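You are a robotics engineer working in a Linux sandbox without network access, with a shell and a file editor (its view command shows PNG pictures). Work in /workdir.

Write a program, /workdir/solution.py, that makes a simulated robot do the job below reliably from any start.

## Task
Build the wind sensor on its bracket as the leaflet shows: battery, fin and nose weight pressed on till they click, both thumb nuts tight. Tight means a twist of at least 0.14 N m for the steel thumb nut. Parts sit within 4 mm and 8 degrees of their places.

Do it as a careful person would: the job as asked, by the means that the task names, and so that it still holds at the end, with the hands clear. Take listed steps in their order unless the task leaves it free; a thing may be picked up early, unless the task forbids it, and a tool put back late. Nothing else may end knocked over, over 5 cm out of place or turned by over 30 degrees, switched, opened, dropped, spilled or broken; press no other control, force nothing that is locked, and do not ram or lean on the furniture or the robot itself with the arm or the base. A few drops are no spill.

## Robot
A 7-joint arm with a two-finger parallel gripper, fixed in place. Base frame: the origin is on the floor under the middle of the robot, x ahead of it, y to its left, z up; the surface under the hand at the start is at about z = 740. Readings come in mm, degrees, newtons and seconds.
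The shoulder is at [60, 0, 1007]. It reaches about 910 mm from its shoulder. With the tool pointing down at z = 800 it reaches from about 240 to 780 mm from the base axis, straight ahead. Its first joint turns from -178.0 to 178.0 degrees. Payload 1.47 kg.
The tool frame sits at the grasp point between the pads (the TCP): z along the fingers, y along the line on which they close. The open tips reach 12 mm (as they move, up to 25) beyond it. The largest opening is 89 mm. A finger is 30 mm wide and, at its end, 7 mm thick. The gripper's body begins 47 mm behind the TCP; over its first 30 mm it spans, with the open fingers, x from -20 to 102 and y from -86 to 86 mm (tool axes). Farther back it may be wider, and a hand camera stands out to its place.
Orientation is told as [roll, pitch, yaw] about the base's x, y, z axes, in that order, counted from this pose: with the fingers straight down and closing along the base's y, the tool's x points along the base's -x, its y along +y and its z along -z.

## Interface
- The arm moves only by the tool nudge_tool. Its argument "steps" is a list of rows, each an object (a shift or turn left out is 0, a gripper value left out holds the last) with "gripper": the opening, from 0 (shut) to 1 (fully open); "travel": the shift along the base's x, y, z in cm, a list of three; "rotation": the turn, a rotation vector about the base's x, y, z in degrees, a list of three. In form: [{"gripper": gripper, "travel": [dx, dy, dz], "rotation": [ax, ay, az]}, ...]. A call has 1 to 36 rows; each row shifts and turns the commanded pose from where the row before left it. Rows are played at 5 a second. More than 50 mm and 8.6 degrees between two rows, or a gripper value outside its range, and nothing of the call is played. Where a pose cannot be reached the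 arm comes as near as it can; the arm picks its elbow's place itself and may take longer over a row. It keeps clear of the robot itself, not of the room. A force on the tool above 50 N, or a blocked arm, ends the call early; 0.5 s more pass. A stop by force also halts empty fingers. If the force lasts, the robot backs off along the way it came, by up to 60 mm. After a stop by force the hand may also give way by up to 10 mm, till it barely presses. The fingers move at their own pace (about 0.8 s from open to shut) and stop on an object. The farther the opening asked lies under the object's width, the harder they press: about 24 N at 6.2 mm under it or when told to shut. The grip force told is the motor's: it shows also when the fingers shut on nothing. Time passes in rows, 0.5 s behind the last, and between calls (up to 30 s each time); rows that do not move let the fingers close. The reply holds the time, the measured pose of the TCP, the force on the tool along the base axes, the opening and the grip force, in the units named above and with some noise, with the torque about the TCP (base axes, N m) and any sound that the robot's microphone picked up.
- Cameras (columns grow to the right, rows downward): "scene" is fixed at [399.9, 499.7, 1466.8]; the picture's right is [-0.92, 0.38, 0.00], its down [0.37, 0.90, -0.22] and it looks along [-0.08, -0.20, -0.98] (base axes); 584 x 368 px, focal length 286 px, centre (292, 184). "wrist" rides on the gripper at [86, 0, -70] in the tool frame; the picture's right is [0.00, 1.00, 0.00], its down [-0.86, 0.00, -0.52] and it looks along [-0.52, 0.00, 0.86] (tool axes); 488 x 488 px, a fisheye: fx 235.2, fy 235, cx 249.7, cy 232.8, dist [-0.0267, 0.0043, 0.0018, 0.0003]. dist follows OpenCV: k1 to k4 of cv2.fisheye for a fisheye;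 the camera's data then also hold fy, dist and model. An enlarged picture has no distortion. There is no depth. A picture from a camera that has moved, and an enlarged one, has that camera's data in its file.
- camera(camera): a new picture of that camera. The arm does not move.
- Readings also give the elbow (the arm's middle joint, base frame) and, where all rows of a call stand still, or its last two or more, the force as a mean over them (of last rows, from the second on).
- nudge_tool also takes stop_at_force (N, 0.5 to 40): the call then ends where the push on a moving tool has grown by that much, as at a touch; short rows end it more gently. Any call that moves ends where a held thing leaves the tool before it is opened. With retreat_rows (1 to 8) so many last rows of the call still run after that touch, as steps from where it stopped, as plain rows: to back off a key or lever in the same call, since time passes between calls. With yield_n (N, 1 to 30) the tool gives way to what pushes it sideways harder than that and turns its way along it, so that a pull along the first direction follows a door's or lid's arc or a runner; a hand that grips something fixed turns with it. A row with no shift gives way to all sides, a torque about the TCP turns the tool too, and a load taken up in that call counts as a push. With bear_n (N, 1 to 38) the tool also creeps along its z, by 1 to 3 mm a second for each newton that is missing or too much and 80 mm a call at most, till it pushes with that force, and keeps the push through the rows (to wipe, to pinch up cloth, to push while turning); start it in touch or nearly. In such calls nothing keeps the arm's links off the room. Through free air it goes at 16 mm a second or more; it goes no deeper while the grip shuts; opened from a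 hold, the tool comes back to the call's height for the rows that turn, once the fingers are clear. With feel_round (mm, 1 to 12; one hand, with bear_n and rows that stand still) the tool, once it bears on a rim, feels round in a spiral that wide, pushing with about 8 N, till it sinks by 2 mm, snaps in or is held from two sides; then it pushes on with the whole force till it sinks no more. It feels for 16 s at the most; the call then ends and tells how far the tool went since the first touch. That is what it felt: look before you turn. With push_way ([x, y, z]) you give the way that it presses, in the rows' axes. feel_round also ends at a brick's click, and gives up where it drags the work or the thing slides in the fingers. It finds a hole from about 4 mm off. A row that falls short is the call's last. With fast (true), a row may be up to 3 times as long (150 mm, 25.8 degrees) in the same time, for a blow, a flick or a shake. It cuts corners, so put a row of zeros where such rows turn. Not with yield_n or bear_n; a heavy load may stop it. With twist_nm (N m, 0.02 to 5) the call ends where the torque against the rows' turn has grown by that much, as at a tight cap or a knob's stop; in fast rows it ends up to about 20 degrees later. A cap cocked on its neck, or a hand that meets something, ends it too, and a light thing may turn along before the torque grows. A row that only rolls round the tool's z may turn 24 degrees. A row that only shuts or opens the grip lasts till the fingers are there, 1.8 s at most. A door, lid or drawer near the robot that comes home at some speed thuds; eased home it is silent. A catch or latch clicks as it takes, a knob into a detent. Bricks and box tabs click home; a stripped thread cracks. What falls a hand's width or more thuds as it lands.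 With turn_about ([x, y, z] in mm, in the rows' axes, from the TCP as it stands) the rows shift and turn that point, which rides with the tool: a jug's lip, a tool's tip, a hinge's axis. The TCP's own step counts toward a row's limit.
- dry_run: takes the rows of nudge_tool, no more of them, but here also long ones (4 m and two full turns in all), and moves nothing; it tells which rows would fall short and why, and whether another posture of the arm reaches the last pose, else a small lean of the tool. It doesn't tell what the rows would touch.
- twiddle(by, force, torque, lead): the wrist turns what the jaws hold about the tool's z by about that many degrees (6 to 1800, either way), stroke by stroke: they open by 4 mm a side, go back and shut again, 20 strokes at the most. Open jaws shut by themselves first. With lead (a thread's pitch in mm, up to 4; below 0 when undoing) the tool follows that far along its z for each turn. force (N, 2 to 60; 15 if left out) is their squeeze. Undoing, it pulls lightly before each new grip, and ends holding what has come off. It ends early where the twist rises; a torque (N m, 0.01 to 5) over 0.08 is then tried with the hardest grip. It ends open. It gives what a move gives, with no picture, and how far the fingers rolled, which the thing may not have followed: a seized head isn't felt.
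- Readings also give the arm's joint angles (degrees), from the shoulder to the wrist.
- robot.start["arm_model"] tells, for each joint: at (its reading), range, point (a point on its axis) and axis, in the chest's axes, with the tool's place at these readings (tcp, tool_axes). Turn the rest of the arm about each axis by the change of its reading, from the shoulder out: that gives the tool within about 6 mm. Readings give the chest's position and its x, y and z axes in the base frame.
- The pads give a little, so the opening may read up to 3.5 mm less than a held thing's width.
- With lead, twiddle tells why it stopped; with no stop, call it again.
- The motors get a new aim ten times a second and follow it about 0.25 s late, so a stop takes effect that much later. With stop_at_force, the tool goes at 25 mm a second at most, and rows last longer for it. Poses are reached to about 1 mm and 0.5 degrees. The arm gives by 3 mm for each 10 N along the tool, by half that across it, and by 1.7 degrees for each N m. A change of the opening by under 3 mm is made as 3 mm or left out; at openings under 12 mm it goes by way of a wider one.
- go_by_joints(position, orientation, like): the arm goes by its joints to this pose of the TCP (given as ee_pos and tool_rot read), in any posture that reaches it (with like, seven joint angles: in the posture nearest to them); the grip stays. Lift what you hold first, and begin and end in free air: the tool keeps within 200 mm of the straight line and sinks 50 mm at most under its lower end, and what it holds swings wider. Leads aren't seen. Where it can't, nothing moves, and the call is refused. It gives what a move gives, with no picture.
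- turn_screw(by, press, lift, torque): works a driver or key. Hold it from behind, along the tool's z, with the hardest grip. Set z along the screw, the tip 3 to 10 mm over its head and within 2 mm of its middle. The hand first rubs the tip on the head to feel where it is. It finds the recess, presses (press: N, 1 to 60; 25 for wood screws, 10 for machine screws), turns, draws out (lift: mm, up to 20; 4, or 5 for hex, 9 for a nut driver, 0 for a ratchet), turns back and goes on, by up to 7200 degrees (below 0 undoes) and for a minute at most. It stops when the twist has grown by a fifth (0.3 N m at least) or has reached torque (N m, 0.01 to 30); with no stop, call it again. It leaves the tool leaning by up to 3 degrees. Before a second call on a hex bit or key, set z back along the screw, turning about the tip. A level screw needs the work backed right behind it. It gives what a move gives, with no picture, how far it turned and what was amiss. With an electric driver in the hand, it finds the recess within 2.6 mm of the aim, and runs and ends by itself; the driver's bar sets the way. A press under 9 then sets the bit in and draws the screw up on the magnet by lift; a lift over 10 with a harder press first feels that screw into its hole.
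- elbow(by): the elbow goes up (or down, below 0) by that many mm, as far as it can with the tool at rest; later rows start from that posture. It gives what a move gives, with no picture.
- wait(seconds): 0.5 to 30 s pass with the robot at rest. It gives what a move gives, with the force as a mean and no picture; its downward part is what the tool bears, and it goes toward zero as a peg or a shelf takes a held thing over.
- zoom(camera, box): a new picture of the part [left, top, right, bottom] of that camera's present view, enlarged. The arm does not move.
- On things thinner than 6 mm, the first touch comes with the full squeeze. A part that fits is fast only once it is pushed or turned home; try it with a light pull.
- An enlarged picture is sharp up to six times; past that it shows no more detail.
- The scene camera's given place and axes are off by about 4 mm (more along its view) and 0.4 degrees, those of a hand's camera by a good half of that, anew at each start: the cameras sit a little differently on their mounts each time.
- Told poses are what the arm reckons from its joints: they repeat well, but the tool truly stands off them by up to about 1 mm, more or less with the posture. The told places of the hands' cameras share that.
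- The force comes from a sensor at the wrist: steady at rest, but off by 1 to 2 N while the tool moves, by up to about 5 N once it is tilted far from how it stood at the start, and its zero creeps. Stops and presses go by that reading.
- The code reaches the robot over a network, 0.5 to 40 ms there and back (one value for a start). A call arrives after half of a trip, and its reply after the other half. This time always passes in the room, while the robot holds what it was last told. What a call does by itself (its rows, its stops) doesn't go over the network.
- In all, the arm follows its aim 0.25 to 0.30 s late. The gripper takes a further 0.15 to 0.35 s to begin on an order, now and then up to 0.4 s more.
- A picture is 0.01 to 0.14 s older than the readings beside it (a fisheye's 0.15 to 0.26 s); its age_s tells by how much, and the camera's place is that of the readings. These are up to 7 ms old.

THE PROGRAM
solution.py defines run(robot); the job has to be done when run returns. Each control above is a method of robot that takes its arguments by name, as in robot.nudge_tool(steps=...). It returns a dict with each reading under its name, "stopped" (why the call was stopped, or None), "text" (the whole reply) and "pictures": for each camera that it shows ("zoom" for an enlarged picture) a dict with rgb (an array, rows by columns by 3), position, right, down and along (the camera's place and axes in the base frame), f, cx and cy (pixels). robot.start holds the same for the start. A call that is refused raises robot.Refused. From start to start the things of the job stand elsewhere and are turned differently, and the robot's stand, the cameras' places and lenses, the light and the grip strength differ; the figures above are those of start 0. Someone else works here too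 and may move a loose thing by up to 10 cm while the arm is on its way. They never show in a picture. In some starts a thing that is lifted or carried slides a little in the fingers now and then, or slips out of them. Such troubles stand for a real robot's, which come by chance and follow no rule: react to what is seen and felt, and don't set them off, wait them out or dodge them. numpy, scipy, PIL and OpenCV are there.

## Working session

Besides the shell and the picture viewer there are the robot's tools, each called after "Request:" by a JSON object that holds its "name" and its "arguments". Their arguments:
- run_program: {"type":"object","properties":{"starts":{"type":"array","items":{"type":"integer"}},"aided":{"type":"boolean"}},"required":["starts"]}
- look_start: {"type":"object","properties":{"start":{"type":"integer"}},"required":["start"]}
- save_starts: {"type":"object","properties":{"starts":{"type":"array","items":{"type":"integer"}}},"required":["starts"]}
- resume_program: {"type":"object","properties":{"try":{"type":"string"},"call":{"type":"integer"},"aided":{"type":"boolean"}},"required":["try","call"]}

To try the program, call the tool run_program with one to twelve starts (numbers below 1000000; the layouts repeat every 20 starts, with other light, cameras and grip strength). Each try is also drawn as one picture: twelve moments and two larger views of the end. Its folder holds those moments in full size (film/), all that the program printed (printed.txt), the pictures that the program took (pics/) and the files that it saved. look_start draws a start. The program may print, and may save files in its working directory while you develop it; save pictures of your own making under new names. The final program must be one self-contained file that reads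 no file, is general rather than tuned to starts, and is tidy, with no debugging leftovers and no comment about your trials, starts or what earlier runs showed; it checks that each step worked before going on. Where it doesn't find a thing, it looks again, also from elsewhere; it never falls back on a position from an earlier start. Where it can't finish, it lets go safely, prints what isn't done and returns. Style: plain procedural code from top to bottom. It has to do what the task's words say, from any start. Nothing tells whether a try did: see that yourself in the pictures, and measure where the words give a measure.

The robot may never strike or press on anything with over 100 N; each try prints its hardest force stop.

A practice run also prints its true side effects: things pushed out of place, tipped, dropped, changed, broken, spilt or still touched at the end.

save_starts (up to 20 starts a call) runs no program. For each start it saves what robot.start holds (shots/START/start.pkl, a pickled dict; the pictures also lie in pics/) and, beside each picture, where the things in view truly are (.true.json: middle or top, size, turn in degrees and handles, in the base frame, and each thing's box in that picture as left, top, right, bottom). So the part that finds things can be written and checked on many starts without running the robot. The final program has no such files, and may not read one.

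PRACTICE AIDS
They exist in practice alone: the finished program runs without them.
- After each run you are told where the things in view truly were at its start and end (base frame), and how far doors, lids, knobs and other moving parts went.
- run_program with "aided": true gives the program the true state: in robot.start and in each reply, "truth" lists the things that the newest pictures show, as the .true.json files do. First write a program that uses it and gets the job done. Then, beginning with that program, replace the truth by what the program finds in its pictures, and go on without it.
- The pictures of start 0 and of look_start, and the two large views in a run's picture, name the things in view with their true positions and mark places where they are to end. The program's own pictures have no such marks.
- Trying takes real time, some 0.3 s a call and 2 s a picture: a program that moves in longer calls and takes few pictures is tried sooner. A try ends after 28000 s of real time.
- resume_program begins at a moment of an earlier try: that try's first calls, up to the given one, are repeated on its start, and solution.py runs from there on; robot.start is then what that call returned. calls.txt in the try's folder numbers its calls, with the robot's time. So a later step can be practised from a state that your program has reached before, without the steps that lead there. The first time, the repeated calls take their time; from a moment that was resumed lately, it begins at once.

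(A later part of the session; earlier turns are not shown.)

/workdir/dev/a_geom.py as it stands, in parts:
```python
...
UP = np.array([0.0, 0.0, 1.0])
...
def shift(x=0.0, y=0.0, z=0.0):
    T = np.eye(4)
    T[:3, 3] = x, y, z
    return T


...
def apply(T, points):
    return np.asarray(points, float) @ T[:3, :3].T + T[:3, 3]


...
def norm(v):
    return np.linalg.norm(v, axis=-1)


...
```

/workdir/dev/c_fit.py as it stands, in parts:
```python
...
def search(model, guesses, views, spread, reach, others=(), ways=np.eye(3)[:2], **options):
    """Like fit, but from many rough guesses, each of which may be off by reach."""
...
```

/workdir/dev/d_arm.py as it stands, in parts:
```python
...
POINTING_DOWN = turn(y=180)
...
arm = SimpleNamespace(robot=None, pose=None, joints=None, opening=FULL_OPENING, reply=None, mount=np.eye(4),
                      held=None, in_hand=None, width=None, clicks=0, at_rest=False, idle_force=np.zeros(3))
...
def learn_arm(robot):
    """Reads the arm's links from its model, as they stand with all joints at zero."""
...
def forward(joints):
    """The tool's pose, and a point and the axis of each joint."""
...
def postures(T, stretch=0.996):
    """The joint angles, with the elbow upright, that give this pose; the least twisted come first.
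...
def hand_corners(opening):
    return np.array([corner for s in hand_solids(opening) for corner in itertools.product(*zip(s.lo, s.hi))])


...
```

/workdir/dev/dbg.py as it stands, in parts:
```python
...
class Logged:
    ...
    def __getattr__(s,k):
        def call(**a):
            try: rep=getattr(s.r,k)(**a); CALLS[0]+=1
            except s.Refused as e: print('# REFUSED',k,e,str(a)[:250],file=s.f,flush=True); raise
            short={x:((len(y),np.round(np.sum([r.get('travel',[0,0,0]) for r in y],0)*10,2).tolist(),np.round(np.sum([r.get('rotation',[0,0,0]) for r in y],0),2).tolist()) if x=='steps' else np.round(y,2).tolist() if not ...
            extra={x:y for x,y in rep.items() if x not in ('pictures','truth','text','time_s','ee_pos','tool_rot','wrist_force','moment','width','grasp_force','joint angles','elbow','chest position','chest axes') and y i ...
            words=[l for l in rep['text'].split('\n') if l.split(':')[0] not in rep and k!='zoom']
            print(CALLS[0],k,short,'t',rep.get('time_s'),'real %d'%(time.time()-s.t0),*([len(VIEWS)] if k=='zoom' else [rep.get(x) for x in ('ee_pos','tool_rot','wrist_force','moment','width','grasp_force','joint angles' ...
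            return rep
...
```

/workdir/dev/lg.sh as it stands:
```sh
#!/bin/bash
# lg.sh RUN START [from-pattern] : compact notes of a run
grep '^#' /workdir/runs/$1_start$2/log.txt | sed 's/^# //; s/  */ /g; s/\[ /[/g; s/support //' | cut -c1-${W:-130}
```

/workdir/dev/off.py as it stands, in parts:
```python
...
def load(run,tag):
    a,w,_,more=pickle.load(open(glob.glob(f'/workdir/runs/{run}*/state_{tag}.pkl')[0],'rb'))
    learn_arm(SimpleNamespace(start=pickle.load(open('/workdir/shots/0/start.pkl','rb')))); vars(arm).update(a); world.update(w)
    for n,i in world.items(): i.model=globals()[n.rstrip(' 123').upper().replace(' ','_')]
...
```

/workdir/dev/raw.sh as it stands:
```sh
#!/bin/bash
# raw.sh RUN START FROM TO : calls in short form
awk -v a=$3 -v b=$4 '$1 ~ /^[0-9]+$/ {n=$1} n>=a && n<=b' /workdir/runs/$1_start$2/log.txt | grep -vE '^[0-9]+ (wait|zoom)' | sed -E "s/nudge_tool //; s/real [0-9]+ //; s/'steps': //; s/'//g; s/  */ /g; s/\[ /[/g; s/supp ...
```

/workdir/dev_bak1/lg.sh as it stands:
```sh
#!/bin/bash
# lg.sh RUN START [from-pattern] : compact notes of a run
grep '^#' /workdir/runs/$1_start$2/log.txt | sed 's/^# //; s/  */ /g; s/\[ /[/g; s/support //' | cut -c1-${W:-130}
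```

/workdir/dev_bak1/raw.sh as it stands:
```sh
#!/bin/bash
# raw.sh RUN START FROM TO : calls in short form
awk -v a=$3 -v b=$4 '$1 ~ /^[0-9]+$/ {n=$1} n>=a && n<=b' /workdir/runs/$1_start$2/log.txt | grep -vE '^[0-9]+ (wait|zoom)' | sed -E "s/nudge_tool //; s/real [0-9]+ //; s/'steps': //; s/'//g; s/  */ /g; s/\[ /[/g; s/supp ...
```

Request:
{"name": "run_program", "arguments": {"starts": [10,3,5,13], "aided": true}}

```text
start 10: the program ran to its end; ended at 184 s after 130 calls; force stops 0; side effects: none; picture: runs/034_start10/film.png
truly, at the start (base frame, mm): bearing middle [566.0, 268.0, 751.0], turned 127.0 degrees; bearing middle [557.0, 408.0, 751.0], turned -116.0 degrees; rotor hub middle [236.0, 516.0, 754.0], turned -62.0 degrees; wind cup middle [309.0, 442.0, 748.0], turned 103.0 degrees; wind cup middle [670.0, 370.0, 748.0], turned -121.0 degrees; wind cup middle [571.0, 501.0, 748.0], turned 105.0 degrees; vane arm middle [742.0, -3.0, 754.0], turned 159.0 degrees; tail fin middle [931.0, 50.0, 787.0], turned -65.0 degrees; nose weight middle [750.0, 128.0, 751.0], turned -70.0 degrees; sensor battery middle [426.0, 319.0, 756.0], turned -160.0 degrees; steel thumb nut middle [531.0, 196.0, 748.0], turned 132.0 degrees; steel thumb nut middle [792.0, 165.0, 748.0], turned -101.0 degrees; cup stand middle [430.0, 501.0, 752.0], turned -45.0 degrees
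truly, at the end (base frame, mm): bearing middle [566.0, 268.0, 751.0], turned 127.0 degrees; rotor hub middle [236.0, 516.0, 754.0], turned -62.0 degrees; wind cup middle [309.0, 442.0, 748.0], turned 103.0 degrees; wind cup middle [559.0, 87.0, 748.0], turned 151.0 degrees; vane arm middle [742.0, -3.0, 754.0], turned 159.0 degrees; nose weight middle [431.0, 211.0, 751.0], turned 20.0 degrees; sensor battery middle [426.0, 319.0, 756.0], turned -160.0 degrees; steel thumb nut middle [531.0, 196.0, 748.0], turned 132.0 degrees; steel thumb nut middle [806.0, 180.0, 748.0], turned -116.0 degrees; cup stand middle [430.0, 501.0, 752.0], turned -45.0 degrees
fit_part: the fingers missed the nut 2
fit_part: the nut 2 is no longer where it was
fit_part: the fingers missed the nut 2
fit_part: there is no way to take the nut 2
fit_part: there is no way to take the nut 2
fit_part: there is no way to take the nut 2
fit_part: there is no way to take the nut 2
fit_part: there is no way to take the nut 2
Not finished: there is no way to take the nut 2

start 3: the program ran to its end; ended at 1010 s after 558 calls; force stops 0; side effects: none; picture: runs/034_start3/film.png
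truly, at the start (base frame, mm): bearing middle [370.0, 345.0, 751.0], turned 10.0 degrees; bearing middle [580.0, 448.0, 751.0], turned 111.0 degrees; rotor hub middle [517.0, 244.0, 754.0], turned -16.0 degrees; wind cup middle [457.0, 306.0, 748.0], turned -150.0 degrees; wind cup middle [512.0, 521.0, 748.0], turned 127.0 degrees; wind cup middle [279.0, 668.0, 748.0], turned 43.0 degrees; vane arm middle [685.0, 34.0, 754.0], turned 94.0 degrees; tail fin middle [823.0, 76.0, 787.0], turned -50.0 degrees; nose weight middle [527.0, 378.0, 751.0], turned -81.0 degrees; sensor battery middle [305.0, 375.0, 756.0], turned 106.0 degrees; steel thumb nut middle [635.0, 167.0, 748.0], turned -47.0 degrees; steel thumb nut middle [717.0, 279.0, 748.0], turned 99.0 degrees; cup stand middle [395.0, 536.0, 752.0], turned -45.0 degrees
truly, at the end (base frame, mm): bearing middle [721.0, 227.0, 831.0], turned 66.0 degrees; rotor hub middle [552.0, 396.0, 822.0], turned -168.0 degrees; wind cup middle [603.0, 385.0, 827.0], turned -18.0 degrees; wind cup middle [517.0, 357.0, 826.0], turned -138.0 degrees; wind cup middle [535.0, 445.0, 827.0], turned 103.0 degrees; vane arm middle [744.0, 203.0, 856.0], turned -45.0 degrees; tail fin middle [802.0, 144.0, 888.0], turned -47.0 degrees; nose weight middle [684.0, 264.0, 865.0], turned 61.0 degrees; sensor battery middle [636.0, 311.0, 798.0], turned -45.0 degrees; steel thumb nut middle [552.0, 396.0, 845.0], turned 58.0 degrees; steel thumb nut middle [721.0, 226.0, 879.0], turned 175.0 degrees

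start 5: the program crashed; ended at 492 s after 355 calls; force stops 0; side effects: wind cup is still touched; picture: runs/034_start5/film.png
truly, at the start (base frame, mm): bearing middle [508.0, 503.0, 751.0], turned 29.0 degrees; bearing middle [578.0, 555.0, 751.0], turned -51.0 degrees; rotor hub middle [224.0, 526.0, 754.0], turned 145.0 degrees; wind cup middle [402.0, 307.0, 748.0], turned 174.0 degrees; wind cup middle [455.0, 656.0, 748.0], turned 111.0 degrees; wind cup middle [451.0, 378.0, 748.0], turned 144.0 degrees; vane arm middle [651.0, 241.0, 754.0], turned 59.0 degrees; tail fin middle [911.0, 210.0, 787.0], turned -42.0 degrees; nose weight middle [559.0, 96.0, 751.0], turned 62.0 degrees; sensor battery middle [655.0, 72.0, 756.0], turned -148.0 degrees; steel thumb nut middle [532.0, 167.0, 748.0], turned 5.0 degrees; steel thumb nut middle [578.0, 276.0, 748.0], turned 48.0 degrees
truly, at the end (base frame, mm): bearing middle [686.0, 262.0, 831.0], turned -63.0 degrees; rotor hub middle [516.0, 431.0, 822.0], turned 132.0 degrees; wind cup middle [551.0, 470.0, 827.0], turned 42.0 degrees; wind cup middle [414.0, 323.0, 818.0], turned -60.0 degrees; wind cup middle [465.0, 442.0, 826.0], turned 162.0 degrees; vane arm middle [651.0, 241.0, 754.0], turned 59.0 degrees; tail fin middle [911.0, 210.0, 787.0], turned -42.0 degrees; nose weight middle [559.0, 96.0, 751.0], turned 62.0 degrees; sensor battery middle [601.0, 346.0, 798.0], turned 135.0 degrees; steel thumb nut middle [532.0, 167.0, 748.0], turned 5.0 degrees; steel thumb nut middle [578.0, 276.0, 748.0], turned 48.0 degrees; cup stand middle [359.0, 571.0, 752.0], turned -45.0 degrees
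fit_part: stopped on the way (stopped in row 4: the held thing left the tool; the commanded pose is now the measured one)
fit_part: stopped on the way (the held thing left the tool; the commanded pose is now the measured one)
Traceback (most recent call last):
  File "solution.py", line 1917, in run
    build()
    ~~~~~^^
  File "solution.py", line 1928, in build
    persist(fit_part, todo)
    ~~~~~~~^^^^^^^^^^^^^^^^
  File "solution.py", line 1903, in persist
    return action(*arguments)
  File "solution.py", line 1882, in fit_part
    bring_part(todo)
    ~~~~~~~~~~^^^^^^
  File "solution.py", line 1782, in bring_part
    lower_into(todo, plan.spin)
    ~~~~~~~~~~^^^^^^^^^^^^^^^^^
  File "solution.py", line 1738, in lower_into
    travel(over(todo.entry + 14))
    ~~~~~~^^^^^^^^^^^^^^^^^^^^^^^
  File "solution.py", line 781, in travel
    follow("rows" if by_rows else kind, way)
    ~~~~~~^^^^^^^^^^^^^^^^^^^^^^^^^^^^^^^^^^
  File "solution.py", line 762, in follow
    reply = play([pose for (A, _), (B, _) in zip(way, way[1:]) for pose in between(A, B)], stop_at_force=15)
  File "solution.py", line 662, in play
    lag = offset(arm.pose, poses[-1]).reshape(2, 3) * (not reply["stopped"] and "bear_n" not in options)
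                           ~~~~~^^^^
IndexError: list index out of range

start 13: the program crashed; ended at 1517 s after 941 calls; force stops 0; side effects: none; picture: runs/034_start13/film.png
truly, at the start (base frame, mm): bearing middle [602.0, 0.0, 751.0], turned 96.0 degrees; bearing middle [648.0, 368.0, 751.0], turned 15.0 degrees; rotor hub middle [363.0, 248.0, 754.0], turned 48.0 degrees; wind cup middle [556.0, 170.0, 748.0], turned -44.0 degrees; wind cup middle [351.0, 338.0, 748.0], turned 125.0 degrees; wind cup middle [694.0, 320.0, 748.0], turned -22.0 degrees; vane arm middle [797.0, -103.0, 754.0], turned 1.0 degrees; tail fin middle [916.0, 200.0, 787.0], turned -22.0 degrees; sensor battery middle [617.0, 451.0, 756.0], turned -87.0 degrees; steel thumb nut middle [249.0, 410.0, 748.0], turned 142.0 degrees; steel thumb nut middle [609.0, 340.0, 748.0], turned -135.0 degrees
truly, at the end (base frame, mm): bearing middle [722.0, 156.0, 831.0], turned -30.0 degrees; rotor hub middle [552.0, 326.0, 822.0], turned 75.0 degrees; wind cup middle [519.0, 285.0, 827.0], turned -135.0 degrees; wind cup middle [533.0, 375.0, 826.0], turned 105.0 degrees; wind cup middle [603.0, 318.0, 827.0], turned -15.0 degrees; vane arm middle [745.0, 133.0, 855.0], turned -43.0 degrees; tail fin middle [916.0, 200.0, 787.0], turned -22.0 degrees; nose weight middle [772.0, 97.0, 751.0], turned -75.0 degrees; sensor battery middle [636.0, 240.0, 798.0], turned 135.0 degrees; steel thumb nut middle [249.0, 410.0, 748.0], turned 142.0 degrees; steel thumb nut middle [521.0, 60.0, 748.0], turned -135.0 degrees
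fit_part: the cup 1 doesn't seem to sit right
fit_part: the vane doesn't seem to sit right
fit_part: not to be seen: vane
fit_part: not to be seen: vane
fit_part: not to be seen: vane
fit_part: not to be seen: vane
fit_part: not to be seen: vane
fit_part: not to be seen: vane
Traceback (most recent call last):
  File "solution.py", line 1917, in run
    build()
    ~~~~~^^
  File "solution.py", line 1928, in build
    persist(fit_part, todo)
    ~~~~~~~^^^^^^^^^^^^^^^^
  File "solution.py", line 1903, in persist
    return action(*arguments)
  File "solution.py", line 1882, in fit_part
    bring_part(todo)
    ~~~~~~~~~~^^^^^^
  File "solution.py", line 1770, in bring_part
    make_room()
    ~~~~~~~~~^^
  File "solution.py", line 1640, in make_room
    find_parts()
    ~~~~~~~~~~^^
  File "solution.py", line 1532, in find_parts
    if name in lost and find([name], azimuth(lost[name]), True):
                        ~~~~^^^^^^^^^^^^^^^^^^^^^^^^^^^^^^^^^^^
  File "solution.py", line 1220, in find
    survey(overlook(bearing + by + chance.uniform(-6, 6), *stance), [*names, *stands], fallen)
    ~~~~~~^^^^^^^^^^^^^^^^^^^^^^^^^^^^^^^^^^^^^^^^^^^^^^^^^^^^^^^^^^^^^^^^^^^^^^^^^^^^^^^^^^^^
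  File "solution.py", line 1196, in survey
    chart = wide_look(T)
  File "solution.py", line 1148, in wide_look
    travel(T)
    ~~~~~~^^^
  File "solution.py", line 781, in travel
    follow("rows" if by_rows else kind, way)
    ~~~~~~^^^^^^^^^^^^^^^^^^^^^^^^^^^^^^^^^^
  File "solution.py", line 762, in follow
    reply = play([pose for (A, _), (B, _) in zip(way, way[1:]) for pose in between(A, B)], stop_at_force=15)
  File "solution.py", line 662, in play
    lag = offset(arm.pose, poses[-1]).reshape(2, 3) * (not reply["stopped"] and "bear_n" not in options)
                           ~~~~~^^^^
IndexError: list index out of range
```

```bash
cd /workdir/dev; ./lg.sh 034 10 | sed -n '/checkpoint 0/,$p' | head -40;  W=200 ./raw.sh 034 10 92 130 | grep -v '^#' | cut -c1-170; ./lg.sh 034 3 | grep -E "twiddle|sits|aside|plan|TROUBLE|REFUSED"
```

```text
checkpoint 0 51
aside cup 1 1.7987310206049207 1.0 [0. 0. 0.] [590.98 76.56 748.61] 89.99999999999999
measure cup 1 33 [1.05 -1.47 -0.32 -0.85 -0.14 0.01] 0.97 314
measure cup 1 34 [-0.48 -0.15 0.02 -0.32 0.09 0.01] 0.98 331
measure cup 1 35 [-0.07 0.2 0.7 7.31 0.14 -1.28] 0.93 330
measure cup 1 36 [0.1 0.33 0.3 0.27 -0.12 -0.16] 0.97 339
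aside nut 2 11.916078968304001 6.0 [0. 0. 0.] [430.03 210.93 741. ] 0.0
measure nut 2 37 [0.33 0.31 0.21 0. 0. -0. ] 0.99 137
TROUBLE the fingers missed the nut 2
aside nut 2 12.481407184055001 6.0 [0. 0. 0.] [641.29 151.06 741. ] 0.0
measure nut 2 38 [0.51 0.87 -0.01 0. 0. -0. ] 0.20 119
TROUBLE the nut 2 is no longer where it was
pick_out nut 40 1 0.22 0.93 60 1 [803.39 177. 739.9 ] [0. 0. 1.]
pick_out nut 40 2 0.30 0.00 0 35 [807.03 179.68 753.9 ] [0. 1. 0.]
pick_out nut 40 3 0.23 0.00 0 36 [797.78 186.08 755. ] [0. 0. -1.]
examine nut 2 41 1 1.00 272 [803.92 177.49 739.59] [0. 0. 1.]
examine nut 2 41 2 0.45 298 [805.63 172.73 754.31] [0. 1. 0.]
examine nut 2 41 3 0.35 262 [804.2 177.45 755.87] [0. 0. -1.]
aside nut 2 18.827074088381778 12.0 [0. 0. 0.] [429.95 211.02 741. ] 0.0
measure nut 2 43 [-0.14 -0.18 0.32 0. 0. -0. ] 0.97 154
TROUBLE the fingers missed the nut 2
aside nose 1.8686262448643973 1.6 [0. 0. 0.] [429.81 210.57 741. ] 0.0
measure nose 44 [0.12 0.02 -0.2 0. 0. 0. ] 1.00 77
measure nose 45 [0.19 0.7 0.01 0.23 0.47 0.03] 0.99 62
measure nose 46 [-0.04 0.01 0.03 0.11 -0.08 -0. ] 1.00 63
measure nose 47 [0.68 -0.63 -0.31 0. 0. 0. ] 1.00 77
TROUBLE there is no way to take the nut 2
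TROUBLE there is no way to take the nut 2
TROUBLE there is no way to take the nut 2
TROUBLE there is no way to take the nut 2
TROUBLE there is no way to take the nut 2
92 go_by_joints {position: [766.92,164.7,893.14],orientation: [-14.8,2.55,113.06],} [767.0,164.3,893.0] [-14.7,2.6,113.0] [0.0,-0.1,0.3] [0.02,-0.02,0.02] 40.8 0.1 [13.7,
95 {(1,[-0.12,-0.2,16.86],[-0.09,0.07,0.04])} [766.6,164.7,910.5] [-14.8,2.6,113.0] [0.0,0.6,0.5] [-0.09,-0.01,-0.02] 40.8 0.1 [13.8,43.9,-1.1,67.4,1.0,53.6,79.3]  
96 go_by_joints {position: [782.57,149.72,940.99],orientation: [14.79,2.56,-86.28],} [782.6,149.1,940.6] [14.7,2.5,-86.3] [-0.2,0.2,0.1] [-0.03,-0.05,0.0] 40.8 0.1 [10.9,
97 {(5,[0.18,0.07,-109.92],[0.01,0.01,0.0])} [783.1,149.6,831.9] [14.8,2.5,-86.3] [-0.4,0.1,0.3] [-0.01,-0.08,0.01] 40.8 0.0 [10.5,52.0,1.7,66.5,-1.3,46.5,-81.2]  
100 {(1,[0.0,0.0,0.0],[0.0,0.0,0.0])} [782.7,149.6,831.1] [14.7,2.5,-86.3] [-0.5,0.2,0.2] [-0.03,-0.09,0.0] 40.8 0.0 [10.5,52.0,1.7,66.6,-1.2,46.5,-81.2] {mean force: [-0
101 go_by_joints {position: [795.45,129.32,917.56],orientation: [-0.0,-40.02,79.99],} [795.3,129.4,917.4] [0.2,-40.1,79.9] [0.4,0.4,0.0] [0.0,0.02,0.05] 40.8 0.0 [-1.1,61
102 {(5,[-0.01,0.12,-109.9],[-0.02,0.01,0.0])} [795.4,129.6,807.3] [0.2,-40.1,80.0] [-0.2,0.5,0.2] [-0.02,-0.03,-0.01] 40.8 0.0 [-1.0,67.8,1.2,45.8,42.8,66.1,81.5]  
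105 {(1,[1.2,7.42,-8.87],[-0.0,-0.0,-0.0])} [796.8,136.5,799.3] [0.1,-40.1,80.1] [-0.2,0.5,0.3] [-0.03,-0.02,0.0] 40.8 0.0 [-0.4,69.1,1.3,44.7,42.8,65.5,81.7]  
106 {(8,[3.12,17.75,-21.48],[-0.0,-0.0,-0.0]),stop_at_force: 6} [799.8,154.4,776.8] [0.2,-40.1,80.0] [-0.2,0.0,0.0] [0.05,-0.02,0.01] 40.8 0.0 [1.0,73.3,1.7,40.8,42.6,64.
107 {(1,[0.0,0.0,0.0],[0.0,0.0,0.0])} [799.8,154.3,776.9] [0.2,-40.1,80.0] [-0.4,0.0,0.2] [0.02,-0.04,0.0] 0.0 16.9 [1.0,73.3,1.7,40.9,42.6,64.2,82.7] {mean force: [-0.15
108 {(1,[0.0,0.0,0.0],[0.0,0.0,0.0])} [799.8,154.3,776.8] [0.2,-40.1,80.0] [-0.2,0.2,0.4] [0.0,-0.02,0.0] 37.9 0.0 [1.0,73.3,1.7,40.9,42.6,64.2,82.7] {mean force: [-0.28,
109 {(6,[-4.47,-25.32,30.64],[0.0,0.0,0.0]),stop_at_force: 15} [796.0,128.9,807.7] [0.1,-40.1,80.0] [-0.3,0.5,0.4] [-0.04,-0.03,-0.01] 37.9 0.0 [-1.1,67.8,1.4,45.6,42.5,6
110 {(1,[0.0,0.0,0.0],[0.0,0.0,0.0])} [795.9,129.0,807.5] [0.2,-40.1,80.0] [-0.2,0.5,0.2] [-0.03,-0.01,0.0] 32.9 0.1 [-1.1,67.8,1.4,45.6,42.5,66.2,81.6] {mean force: [-0.
111 {(5,[0.41,-0.16,109.6],[0.13,0.13,0.14])} [795.7,128.9,917.3] [0.1,-40.0,80.0] [-0.3,0.6,0.1] [-0.02,-0.03,-0.02] 32.9 0.0 [-1.5,61.7,0.9,39.9,40.2,75.5,89.4]  
112 go_by_joints {position: [751.14,121.83,810.64],orientation: [-0.01,-8.03,105.0],} [750.8,121.3,810.3] [-0.2,-8.0,105.0] [-0.6,0.5,0.7] [-0.1,-0.07,-0.01] 32.9 0.0 [7.
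115 {(1,[-0.38,1.75,-12.06],[-0.03,0.0,0.0])} [750.6,123.8,798.5] [-0.2,-8.1,104.9] [0.0,0.2,0.2] [-0.03,0.01,0.0] 32.9 0.1 [7.9,61.3,-0.5,50.8,9.0,68.9,79.5]  
116 {(7,[-1.01,3.76,-27.73],[-0.0,0.0,0.0]),stop_at_force: 6} [750.3,126.6,770.6] [-0.2,-8.1,104.9] [-0.2,0.1,0.0] [-0.02,-0.03,-0.01] 32.9 0.3 [8.2,63.4,-0.4,51.6,9.2,66
117 {(1,[0.0,0.0,0.0],[0.0,0.0,0.0])} [750.3,126.5,770.7] [-0.2,-8.1,104.9] [-0.2,0.1,0.0] [-0.01,-0.04,-0.01] 19.9 28.5 [8.2,63.4,-0.4,51.6,9.2,66.0,79.3] {mean force: [
118 {(3,[0.0,0.0,20.0],[0.0,0.0,-0.0])} [749.6,126.5,790.2] [-0.2,-8.0,104.9] [0.1,0.2,-0.3] [-0.04,0.01,0.01] 19.9 28.3 [8.2,61.6,-0.5,51.6,9.1,67.8,79.5]  
121 {(5,[-0.18,-0.26,109.71],[0.05,-0.19,-0.13])} [749.9,126.6,900.0] [-0.2,-8.0,104.9] [0.2,0.7,-0.1] [-0.11,0.02,0.0] 19.9 27.7 [8.0,59.2,-0.8,38.0,8.7,83.7,81.7]  
122 go_by_joints {position: [432.14,210.9,787.07],orientation: [-0.6,-7.76,-165.08],} [431.9,211.5,787.0] [-0.7,-7.9,-165.1] [0.0,0.6,-0.4] [-0.08,0.0,0.0] 19.9 28.0 [27.
125 {(1,[-0.09,0.1,-6.02],[-0.09,-0.12,0.01])} [432.3,211.6,781.1] [-0.7,-7.9,-165.2] [-0.2,0.2,-0.3] [-0.04,-0.03,-0.01] 19.9 27.4 [27.2,15.4,1.5,130.4,3.2,41.7,11.2]  
126 {(9,[-0.02,-0.06,-13.0],[-0.0,-0.0,0.0]),stop_at_force: 3} [432.4,211.3,770.8] [-0.7,-7.9,-165.2] [-0.2,0.7,0.2] [-0.09,-0.04,0.0] 19.9 28.3 [27.1,16.9,1.5,130.6,3.2,
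127 {(1,[0.0,0.0,0.0],[0.0,0.0,0.0])} [432.4,211.3,770.8] [-0.7,-7.9,-165.2] [0.0,0.6,0.1] [-0.09,0.0,-0.01] 30.0 0.2 [27.1,16.9,1.5,130.6,3.3,40.1,11.2] {mean force: [-0
128 {(6,[5.44,0.93,39.62],[-0.0,0.0,0.0]),stop_at_force: 15} [438.1,212.0,810.5] [-0.7,-7.8,-165.2] [-0.6,0.5,-0.1] [-0.09,-0.07,-0.01] 30.0 0.0 [26.8,12.3,1.5,128.6,3.0,
aside nut 2 8.074456596471284 2.0 [0. 0. 0.] [551.36 106.53 741. ] 0.0
aside nose 6.29343134444046 4.0 [-12.99 7.5 0. ] [152.02 486.62 741. ] 8.537736462515939e-07
plan battery 3.848348919163525 0.0 0 [0. 0. 0.]
sits battery [0.66 -0.26 0.82] 0.12999140921928257
plan bearing 1 2.448637311249286 0.0 0 [0. 0. 0.]
sits bearing 1 [-0.09 0.27 0.41] 0.19159296763220743
plan bearing 2 4.047091766192007 1.6 0 [0. 0. 0.]
sits bearing 2 [0.02 0.12 0.25] 0.1801583872915914
plan hub 0.10744188807549332 0.0 0 [0. 0. 0.]
sits hub [-0.18 0.66 0.77] 0.1403772291024828
plan cup 3 1.0445977104588602 0.0 0 [0. 0. 0.]
sits cup 3 [-0.02 -0.14 0.21] 1.719157388477675
plan cup 1 2.0683458467155953 0.0 -30 [0. 0. 0.]
sits cup 1 [0.68 -1.39 0.1 ] 3.3380286513330413
plan cup 2 1.9647000716700356 0.0 165 [0. 0. 0.]
REFUSED go_by_joints it found no way there; nothing moved {'position': [501.65843331075007, 341.39165283300827, 904.1222506703525]
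sits cup 2 [-0.4 -0.1 -0.17] 3.951422219997493
plan vane 2.1852910094165887 1.6 0 [0. 0. 0.]
sits vane [-0.58 0.08 0.41] 2.678653594316737
plan nut 1 0.672879228374678 0.0 0 [0. 0. 0.]
twiddle None 1110.0 129.89999999999998 [-0.07, 0.06, -0.01]
twiddle None 890.0 128.10000000000002 [-0.08, 0.05, -0.02]
twiddle the twist at the wrist rose to the torque asked for 133.0 128.0 [-0.09, 0.06, -0.02]
sits nut 1 [0.29 0.06 0.49] 0.5113606445970782
plan nut 2 1.7545355180836235 1.6 0 [0. 0. 0.]
twiddle None 1060.0 164.20000000000005 [-0.05, 0.02, -0.02]
twiddle None 900.0 162.5 [-0.07, 0.04, -0.02]
twiddle the twist at the wrist rose to the torque asked for 183.0 162.89999999999998 [0.01, 0.05, -0.01]
sits nut 2 [0.23 -0.05 0.18] 0.4345221083218436
plan nose 0.9381203989614748 0.0 0 [0. 0. 0.]
sits nose [0.04 0.13 0.11] 0.4032534175770687
plan fin 12.238649174864236 10.1 0 [0. 0. 0.]
sits fin [-0.68 1.02 0.26] 2.0199675915738857
sits cup 3 [0.01 -1.06 -1.95] 6.349591955628487
sits cup 1 [-0.02 -0.49 0.6 ] 3.08488592000989
sits cup 2 [1.36 -1.19 -1.01] 5.146611732945413
```

```bash
cd /workdir/dev; W=420 ./lg.sh 034 5 | grep -E "TROUBLE|REFUSED|examine|aside|plan|sits" | sed -E 's/([0-9]\.[0-9])[0-9]+/\1/g' | cut -c1-230; echo;  W=420 ./lg.sh 034 13 | grep -E "TROUBLE|REFUSED|examine|aside|plan|sits|review" | sed -E 's/([0-9]\.[0-9])[0-9]+/\1/g' | cut -c1-230 | head -50
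```

```text
plan battery 3.8 0.0 0 [0. 0. 0.]
sits battery [0.7 -0.2 1.0] 2.6
plan bearing 1 2.3 0.0 0 [0. 0. 0.]
sits bearing 1 [0.2 0.1 0.3] 0.1
plan bearing 2 5.7 3.2 0 [0. 0. 0.]
sits bearing 2 [-0.0 0.2 0.6] 0.3
plan hub 0.1 0.0 0 [0. 0. 0.]
sits hub [0.2 0.3 0.4] 0.1
plan cup 3 0.9 0.0 120 [0. 0. 0.]
sits cup 3 [0.2 0.6 0.1] 1.8
plan cup 2 2.5 1.0 -105 [0. 0. 0.]
sits cup 2 [0.1 1.1 -0.2] 3.3
plan cup 1 3.7 1.0 -75 [0. 0. 0.]
REFUSED go_by_joints it found no way there; nothing moved {'position': [506.3, 363.5, 1044.0], 'orientation': [-90.4, 0.5, 84.4], 'like': [59.9, 8.4, 0.0, 127.1, -108.3, 73.5
TROUBLE stopped on the way (stopped in row 4: the held thing left the tool; the commanded pose is now the measured one)
examine cup 1 83 1 0.9 655 [419.1 399.2 745.9] [0.2 -0.9 0. ]
examine cup 1 83 2 0.6 539 [408.3 407.3 746.8] [0.1 0.9 -0.0]
aside cup 1 6.9 2.0 [-15. -25.9 0. ] [247.9 498.1 748.6] 89.9
REFUSED go_by_joints it found no way there; nothing moved {'position': [255.3, 459.5, 790.8], 'orientation': [-1.2, -40.5, -89.7], 'like': [72.2, 51.8, 0.0, 70.9, -10.4, 96.5
plan cup 1 2.9 1.0 0 [0. 0. 0.]
TROUBLE stopped on the way (the held thing left the tool; the commanded pose is now the measured one)
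examine cup 1 98 1 0.9 707 [392.5 348.1 746.4] [0.2 -0.9 0. ]
examine cup 1 98 2 0.5 534 [404.5 354.4 747.1] [0.0 1. -0.0]
plan cup 1 2.7 0.0 0 [0. 0. 0.]
REFUSED go_by_joints it found no way there; nothing moved {'position': [504.5, 358.3, 854.4], 'orientation': [-88.9, -0.0, 98.3], 'like': [56.2, 29.5, 0.0, 132.8, -130.4, 77.3
REFUSED go_by_joints it found no way there; nothing moved {'position': [504.5, 358.3, 904.3], 'orientation': [-88.9, -0.0, 98.3], 'like': [55.6, 20.7, 0.0, 135.3, -129.8, 73.0
REFUSED go_by_joints it found no way there; nothing moved {'position': [504.5, 358.3, 964.4], 'orientation': [-88.9, -0.0, 98.3], 'like': [54.7, 10.9, 0.0, 136.5, -128.3, 67.3

aside nut 2 0.0 0.0 [0. 0. 0.] [521.2 60.0 741. ] 0.0
plan battery 5.3 0.0 0 [0. 0. 0.]
sits battery [0.9 -0.2 1.3] 0.5
plan bearing 1 2.4 0.0 0 [0. 0. 0.]
sits bearing 1 [0.1 0.5 0.5] 0.0
plan bearing 2 2.4 0.0 0 [0. 0. 0.]
sits bearing 2 [0.1 0.7 0.5] 0.1
plan hub 0.1 0.0 0 [0. 0. 0.]
sits hub [0.5 0.2 0.9] 0.1
plan cup 3 1.2 0.0 120 [0. 0. 0.]
sits cup 3 [0.1 0.7 -0.2] 3.1
plan cup 2 2.2 0.0 -30 [0. 0. 0.]
REFUSED go_by_joints it found no way there; nothing moved {'position': [586.1, 259.6, 1044.8], 'orientation': [-89.6, 1.3, 134.5], 'like': [18.4, -0.9, 0.0, 135.5, 144.9, 49.8
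sits cup 2 [-0.2 0.3 -0.0] 3.2
plan cup 1 2.0 0.0 -120 [0. 0. 0.]
sits cup 1 [-4.7 -8.6 0.2] 3.0
TROUBLE the cup 1 doesn't seem to sit right
review cup 1 86 [0.2 -0.0 -0.0 -2.0 3.0 2.0] 0.8
sits cup 1 [0.2 -0.0 -0.0] 3.7
plan vane 0.8 0.0 0 [0. 0. 0.]
TROUBLE the vane doesn't seem to sit right
review vane 102 [-1.5 -0.1 1.2 0.4 5.9 0.9] 0.5
TROUBLE not to be seen: vane
TROUBLE not to be seen: vane
TROUBLE not to be seen: vane
TROUBLE not to be seen: vane
TROUBLE not to be seen: vane
TROUBLE not to be seen: vane
REFUSED go_by_joints it found no way there; nothing moved {'position': [242.7, -275.0, 1020.0], 'orientation': [-0.0, 19.9, 123.5], 'like': [-56.3, -46.5, 0.0, 152.7, -0.0
REFUSED go_by_joints it found no way there; nothing moved {'position': [242.7, -275.0, 1049.9], 'orientation': [-0.0, 19.9, 123.5], 'like': [-56.3, -46.6, 0.0, 147.8, -0.0, 5
REFUSED go_by_joints it found no way there; nothing moved {'position': [242.7, -275.0, 1049.9], 'orientation': [-0.0, 19.9, 123.5], 'like': [-56.3, -46.6, 0.0, 147.8, -0.0, 5
```

```bash
cd /workdir/dev; cat > rf.py <<'E'
"refused and accepted joint moves, with geometry along the way"
from off import *
import re,ast
def moves(run):
  for f in sorted(glob.glob(f'/workdir/runs/{run}_start*/log.txt')):
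    s=int(f.split('_start')[1].split('/')[0]); learn_arm(SimpleNamespace(start=pickle.load(open(f'/workdir/shots/{s%20}/start.pkl','rb')))); J=arm.joints
    for l in open(f):
        if 'go_by_joints' in l:
            m=re.search(r"'like': \[([^\]]*)",l); like=np.array([float(x) for x in m.group(1).split(',') if x.strip() not in('','-')])
            if len(like)<7:
                p=eval(re.search(r"'position': (\[[^\]]*\])",l).group(1)); o=eval(re.search(r"'orientation': (\[[^\]]*\])",l).group(1))
                T=shift(*p); T[:3,:3]=Rotation.from_euler('xyz',o,degrees=True).as_matrix()@POINTING_DOWN[:3,:3]
                like=min(postures(T,.9999),key=lambda j:abs(j[:5]-like[:5]).max())
            yield f.split('/')[3],'REFUSED' in l,J,like
        m=re.findall(r'\[((?:-?[0-9.]+, ){6}-?[0-9.]+)\]',l)
        if l[0]!='#' and m and ' t None' not in l: J=np.array(eval(m[-1]))
def geo(a,b):
    share=np.linspace(0,1,30); F=[forward(a+s*(b-a)) for s in share]; path=np.array([f[0][:3,3] for f in F])
    chord=path[0]+share[:,None]*(path[-1]-path[0])
    col=[];up=[]
    for T,at,_ in F:
        c=apply(T,hand_corners(40.)); col.append(cdist(c,arm.shoulder+np.linspace(0,-400,9)[:,None]*UP).min()); up.append(cdist(c,at[1]+np.linspace(0,1,8)[:,None]*(at[3]-at[1])).min())
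    return np.array([norm(path-chord).max(),min(path[0,2],path[-1,2])-path[:,2].min(),min(col),min(up),norm(path[0]-path[-1])])
if __name__=='__main__':
  np.set_printoptions(precision=0); ok=[]
  for run in sys.argv[1:]:
    for r,ref,a,b in moves(run):
        g=geo(a,b)
        if ref: print(r,a,b,g)
        else: ok.append((g,a,b))
  G=np.array([o[0] for o in ok]); print('accepted',len(G),'max',G.max(0),'min',G.min(0))
  D=np.array([abs(o[2]-o[1]) for o in ok]); print('max joint change',D.max(0)); B=np.array([o[2] for o in ok]); print(B.min(0),B.max(0))
  for g,a,b in sorted(ok,key=lambda o:-abs(o[2]-o[1])[4])[:8]: print(a,b,g)
E
python3 rf.py 029 031 034; sed -i 's/str(a)\[:250\]/{x:np.round(y,1).tolist() for x,y in a.items() if x!="steps"}/' dbg.py
```

```text
034_start13 [ 22.  23.  -2. 119. -17.  35.  78.] [ 18.  -1.   0. 135. 145.  50. -67.] [ 95.   0. 387. 375. 266.]
034_start13 [ -7.  10.  -1. 112.  -0.  47.  -0.] [-56. -47.   0. 153.  -0.  54.   0.] [ 69.   0. 260. 260. 427.]
034_start13 [ -7.  10.  -1. 112.  -0.  47.  -0.] [-56. -47.   0. 148.  -0.  59.   0.] [ 71.   0. 270. 270. 434.]
034_start13 [ -7.   8.  -1. 109.   0.  52.  -1.] [-56. -47.   0. 148.  -0.  59.   0.] [ 69.   0. 270. 270. 428.]
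034_start3 [ 44.  53.   5.  36.   7.  89. -80.] [  64.   35.    0.  113.  -90.   90. -122.] [ 89.  22. 419. 361. 208.]
034_start5 [ 52.  63.   4.  37.  21.  67. -64.] [  60.    8.    0.  127. -108.   73. -132.] [ 95.  26. 428. 378. 335.]
034_start5 [-59.  12. 118. 123. 147. -25.  30.] [ 72.  52.   0.  71. -10.  97. -15.] [309.   5. 332. 317. 251.]
034_start5 [ 52.  12.  -7. 122. -13.  49. 114.] [  56.   30.    0.  133. -131.   77. -103.] [110.  26. 371. 360.  96.]
034_start5 [ 52.  12.  -7. 122. -13.  49. 114.] [  56.   21.    0.  135. -130.   73. -108.] [102.  13. 370. 358. 111.]
034_start5 [ 52.  12.  -7. 122. -13.  49. 114.] [  55.   11.    0.  137. -128.   67. -115.] [ 90.   2. 372. 357. 150.]
accepted 1021 max [163.  40. 649. 421. 845.] min [  0.   0. 210. 230.   0.]
max joint change [120.  81. 114. 101. 166. 110. 240.]
[ -59.  -47.    0.   31. -155.  -26. -155.] [ 97.  71. 118. 167. 158. 122. 160.]
[72. 49.  1. 68. -9. 54. 34.] [ 26.  14.   0. 132. 158.  57. -77.] [120.   8. 427. 387. 471.]
[ 22.  12.  -0. 114. -13.  50.  74.] [ 17.  10.   0. 138. 148.  61. -75.] [141.  31. 389. 369. 115.]
[29. 51. -0. 54. -9. 68. 53.] [ 17.  10.   0. 137. 148.  60. -73.] [143.  18. 396. 370. 143.]
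[ 60.  11.   5. 126.   2.  40. -26.] [  47.   16.    0.  142. -155.   68.   81.] [126.  27. 358. 358. 274.]
[48. 24. -0. 97.  0. 60. 80.] [ 52.  13.   0. 126. 157.   0.  24.] [139.   0. 361. 350.  87.]
[ 23.  12.   1. 140. 156.  64. -79.] [35. 38.  0. 73.  3. 71. 77.] [153.  10. 388. 365.  79.]
[ 13.  19.   0. 144. 149.  73. -82.] [  29.   27.    0.   80.    3.   74. -105.] [152.   0. 355. 348. 118.]
[ 16.   8.  -2. 145. 145.  66. -75.] [29. 28.  0. 88.  0. 64.  0.] [133.  21. 359. 346.  70.]
```

```bash
cd /workdir/dev; grep -n "REFUSED" ../runs/034_start5/log.txt | cut -c1-40; W=260 ./raw.sh 034 5 262 335 | sed -E 's/([0-9]\.[0-9])[0-9]+/\1/g; s/ \[[-0-9.,]*\] \[[-0-9.,]*\] ([0-9.]+) [0-9.]+ \[/ \1 [/; s/go_by_joints \{[^}]*\}/GO/' | cut -c1-175 | grep -v "pick_out\|camera"
```

```text
351:# REFUSED go_by_joints it found no w
399:# REFUSED go_by_joints it found no w
473:# REFUSED go_by_joints it found no w
474:# REFUSED go_by_joints it found no w
475:# REFUSED go_by_joints it found no w
262 {(5,[6.4,-16.7,35.7],[0.0,0.0,0.0]),stop_at_force: 15} [473.1,609.5,1026.6] [0.1,26.6,-68.7] 50.0 [47.2,53.3,4.4,34.3,20.0,79.9,-63.2]  
263 GO [511.7,362.0,916.3] [0.1,0.2,-141.2] 50.0 [38.2,23.2,0.7,94.9,-0.4,61.7,0.2]  
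# measure hub 77 [0.5 -0.5 0.2 0.1 -0.6 -1.7] 0.8 610
267 GO [512.3,390.9,915.7] [0.0,0.1,138.9] 50.0 [41.3,27.1,-0.5,89.0,0.2,63.9,81.9]  
# measure hub 79 [-0.1 -0.3 0.1 0.0 0.5 0.5] 0.8 497
# review cup 1 78 [0.5 0.8 9.5 6.2 -1.4 0.1] 0.2
271 GO [385.7,366.0,1090.4] [0.0,15.1,-131.6] 50.0 [44.9,-9.9,3.1,111.9,0.7,62.9,-0.6]  
275 GO [391.1,377.8,881.2] [-0.1,29.7,-131.4] 50.0 [43.9,1.2,4.8,144.8,-0.7,4.3,0.7]  
278 GO [442.6,431.2,900.9] [0.1,-0.1,148.7] 50.0 [48.5,23.7,-0.1,96.6,0.1,59.8,79.7]  
# examine cup 1 83 1 0.9 655 [419.1 399.2 745.9] [0.2 -0.9 0. ]
# examine cup 1 83 2 0.6 539 [408.3 407.3 746.8] [0.1 0.9 -0.0]
# aside cup 1 6.9 2.0 [-15. -25.9 0. ] [247.9 498.1 748.6] 89.9
281 {(1,[0.0,0.0,0.0],[0.0,0.0,0.0])} [442.6,431.3,900.8] [0.0,-0.1,148.8] 53.3 [48.5,23.7,-0.1,96.6,0.1,59.7,79.6] {mean force: [0.2,-0.5,0.2]} 
282 GO [400.5,385.3,841.2] [0.1,-41.4,51.6] 53.3 [53.4,13.4,-1.5,125.5,156.6,0.4,23.9]  
283 {(2,[20.3,26.0,-37.4],[-0.0,0.0,0.0])} [420.8,411.8,803.5] [0.1,-41.4,51.7] 53.3 [55.3,23.1,-3.9,118.6,158.1,3.3,22.8]  
# measure cup 1 85 [0.5 -0.4 0.5 -0.2 0.0 -0.0] 0.9 356
286 {(1,[4.5,7.0,-8.4],[-0.1,-0.1,-0.0])} [426.0,418.8,795.1] [0.1,-41.4,51.7] 53.3 [55.6,25.4,-4.2,116.7,158.3,3.7,22.9]  
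287 {(7,[11.3,14.5,-21.0],[0.0,-0.0,-0.0]),stop_at_force: 6} [436.1,433.5,774.2] [0.1,-41.4,51.7] 53.3 [56.1,30.7,-4.7,112.4,158.7,4.7,23.1]  
288 {(1,[0.0,0.0,0.0],[0.0,0.0,0.0])} [436.2,433.6,774.5] [0.1,-41.4,51.8] 38.1 [56.1,30.7,-4.7,112.3,158.6,4.6,23.2] {mean force: [0.4,-0.0,1.5]} 
289 {(8,[-15.0,-25.9,2.0],[0.0,0.0,0.0]),stop_at_force: 8} [421.0,408.2,776.1] [0.1,-41.4,51.8] 38.1 [57.3,26.4,-6.6,119.4,159.9,7.5,21.6]  
290 {(3,[0.0,0.0,20.0],[-0.0,-0.0,-0.0])} [421.0,408.4,796.1] [0.1,-41.3,51.8] 38.1 [55.9,23.7,-4.9,119.4,157.9,4.7,23.1]  
# measure cup 1 86 [-0.9 -0.3 0.0 1.0 -0.4 0.1 ] 0.9 313
293 {(9,[-44.2,-49.3,189.9],[-0.0,0.0,0.1])} [377.5,358.4,985.9] [-0.1,-41.3,51.8] 38.1 [-59.2,12.3,118.2,122.7,146.6,-24.7,29.5]  
# REFUSED go_by_joints it found no way there; nothing moved {position: [255.3,459.5,790.8],orientation: [-1.2,-40.5,-89.7],like: [72.2,51.8,0.0,70.9
294 GO [379.7,355.5,972.5] [-6.3,-39.0,55.8] 38.1 [-54.6,8.2,114.4,122.8,143.8,-25.4,32.0]  
295 GO [600.9,-322.7,1135.2] [-64.9,-35.0,54.2] 38.1 [-37.1,0.0,10.9,112.0,106.6,5.4,19.1]  
296 GO [531.6,410.7,1119.1] [-30.7,37.4,-168.9] 37.4 [28.1,0.0,11.4,112.0,28.5,24.8,-3.6]  
297 GO [255.5,459.6,791.4] [-1.1,-40.5,-89.9] 37.4 [71.4,51.7,1.3,71.0,-11.3,96.6,-14.4]  
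# measure cup 1 87 [-0.3 0.9 -1.7 11.2 -3.0 -1.9 ] 0.9 319
300 {(2,[3.1,-1.8,-8.1],[1.9,10.4,-5.0])} [258.2,458.6,783.5] [-14.5,-38.2,-86.3] 37.4 [65.4,54.7,3.8,66.9,-4.6,98.9,-19.0]  
301 {(9,[0.1,-0.4,-13.4],[-0.0,0.0,0.0]),stop_at_force: 3} [258.4,457.9,772.7] [-14.6,-38.2,-86.3] 37.4 [65.3,55.6,3.8,67.2,-4.6,97.8,-18.9] {stopped: stopped in row 9: the fo
302 {(1,[0.0,0.0,0.0],[0.0,0.0,0.0])} [258.4,458.0,772.8] [-14.6,-38.2,-86.3] 49.6 [65.3,55.6,3.8,67.2,-4.6,97.8,-18.9] {mean force: [0.1,-1.4,-0.8]} 
303 {(5,[8.5,24.5,30.4],[0.0,-0.0,-0.0]),stop_at_force: 15} [266.4,482.3,802.7] [-14.5,-38.2,-86.3] 49.6 [66.0,60.8,3.8,52.6,-4.7,107.2,-19.3]  
# measure cup 1 88 [-0.3 0.9 -0.0 0.2 0.0 -0.9] 0.9 345
# plan cup 1 2.9 1.0 0 [0. 0. 0.]
306 {(1,[0.0,0.0,0.0],[0.0,0.0,0.0])} [266.5,482.1,802.7] [-14.6,-38.2,-86.3] 52.9 [66.0,60.8,3.8,52.6,-4.7,107.2,-19.3] {mean force: [0.2,-1.6,-1.4]} 
307 GO [254.7,445.0,819.1] [0.2,3.6,-89.7] 52.9 [62.1,13.7,3.9,127.5,0.7,35.4,-24.9]  
# measure cup 1 89 [-0.5 -0.1 -0.1 -0.5 -0.3 0.2 ] 0.9 322
310 {(1,[0.7,1.1,-12.1],[0.2,0.6,0.1])} [255.3,445.9,806.8] [-0.1,4.0,-89.7] 52.9 [61.7,15.3,4.2,127.8,1.2,33.4,-25.6]  
311 {(8,[-0.1,1.8,-27.9],[-0.0,0.0,-0.0]),stop_at_force: 6} [255.3,447.3,778.6] [-0.5,3.7,-89.7] 52.9 [61.5,19.5,4.4,127.6,1.2,29.8,-25.7]  
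312 {(1,[0.0,0.0,0.0],[0.0,0.0,0.0])} [255.4,447.3,779.0] [-0.5,3.8,-89.7] 38.1 [61.4,19.4,4.4,127.7,1.2,29.7,-25.8] {mean force: [0.3,-0.6,0.5]} 
313 {(3,[0.0,-0.0,20.0],[0.0,-0.0,-0.0])} [255.3,447.6,799.1] [-0.5,3.8,-89.7] 38.1 [61.2,16.7,4.7,127.3,1.3,32.8,-25.7]  
# measure cup 1 90 [-0.3 0.1 0.0 1.1 -0.2 -0.2] 0.9 344
316 {(3,[0.4,0.1,50.3],[0.0,0.1,0.1])} [255.3,447.2,849.3] [-0.5,3.8,-89.8] 38.1 [60.5,10.6,5.3,125.7,1.6,40.5,-25.7]  
317 GO [419.5,295.6,833.8] [38.6,3.5,-98.2] 10.0 [49.6,5.3,-3.7,141.4,-79.0,28.8,35.9] {stopped: the held thing left the tool; the commanded pose 
# TROUBLE stopped on the way (the held thing left the tool; the commanded pose is now the measured one)
320 {(1,[0.0,0.0,0.0],[0.0,0.0,0.0])} [418.9,296.8,833.9] [38.4,3.4,-97.9] 49.6 [49.7,5.2,-3.7,141.4,-78.7,28.7,35.3] {mean force: [0.2,-0.7,0.8]} 
321 {(5,[-24.9,1.6,31.2],[-0.0,0.0,0.0]),stop_at_force: 15} [393.3,298.0,864.8] [38.4,3.4,-97.9] 49.6 [51.3,-2.4,-1.4,145.1,-70.3,32.2,29.2]  
322 GO [511.5,361.4,916.0] [0.0,0.1,-141.3] 49.6 [37.3,23.1,1.7,95.0,-0.8,61.8,0.5]  
# measure hub 92 [0.2 0.4 -0.0 -0.0 -0.4 -0.5] 0.8 629
326 GO [511.8,390.2,915.9] [0.1,0.0,138.5] 49.6 [42.0,27.0,-1.5,89.2,0.7,63.9,81.8]  
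# measure hub 94 [-0.2 -0.2 -0.1 0.1 0.2 0.5] 0.8 485
# review cup 1 93 [0.7 0.4 9.4 8.8 -0.5 1.7] 0.2
330 GO [420.0,333.0,1090.5] [0.1,15.0,-137.3] 49.6 [37.1,-9.8,5.2,111.8,1.0,62.9,-0.7]  
334 GO [401.3,302.6,837.6] [-0.1,-0.1,-138.5] 49.6 [41.2,8.4,0.4,130.0,0.1,41.7,0.0]  
```

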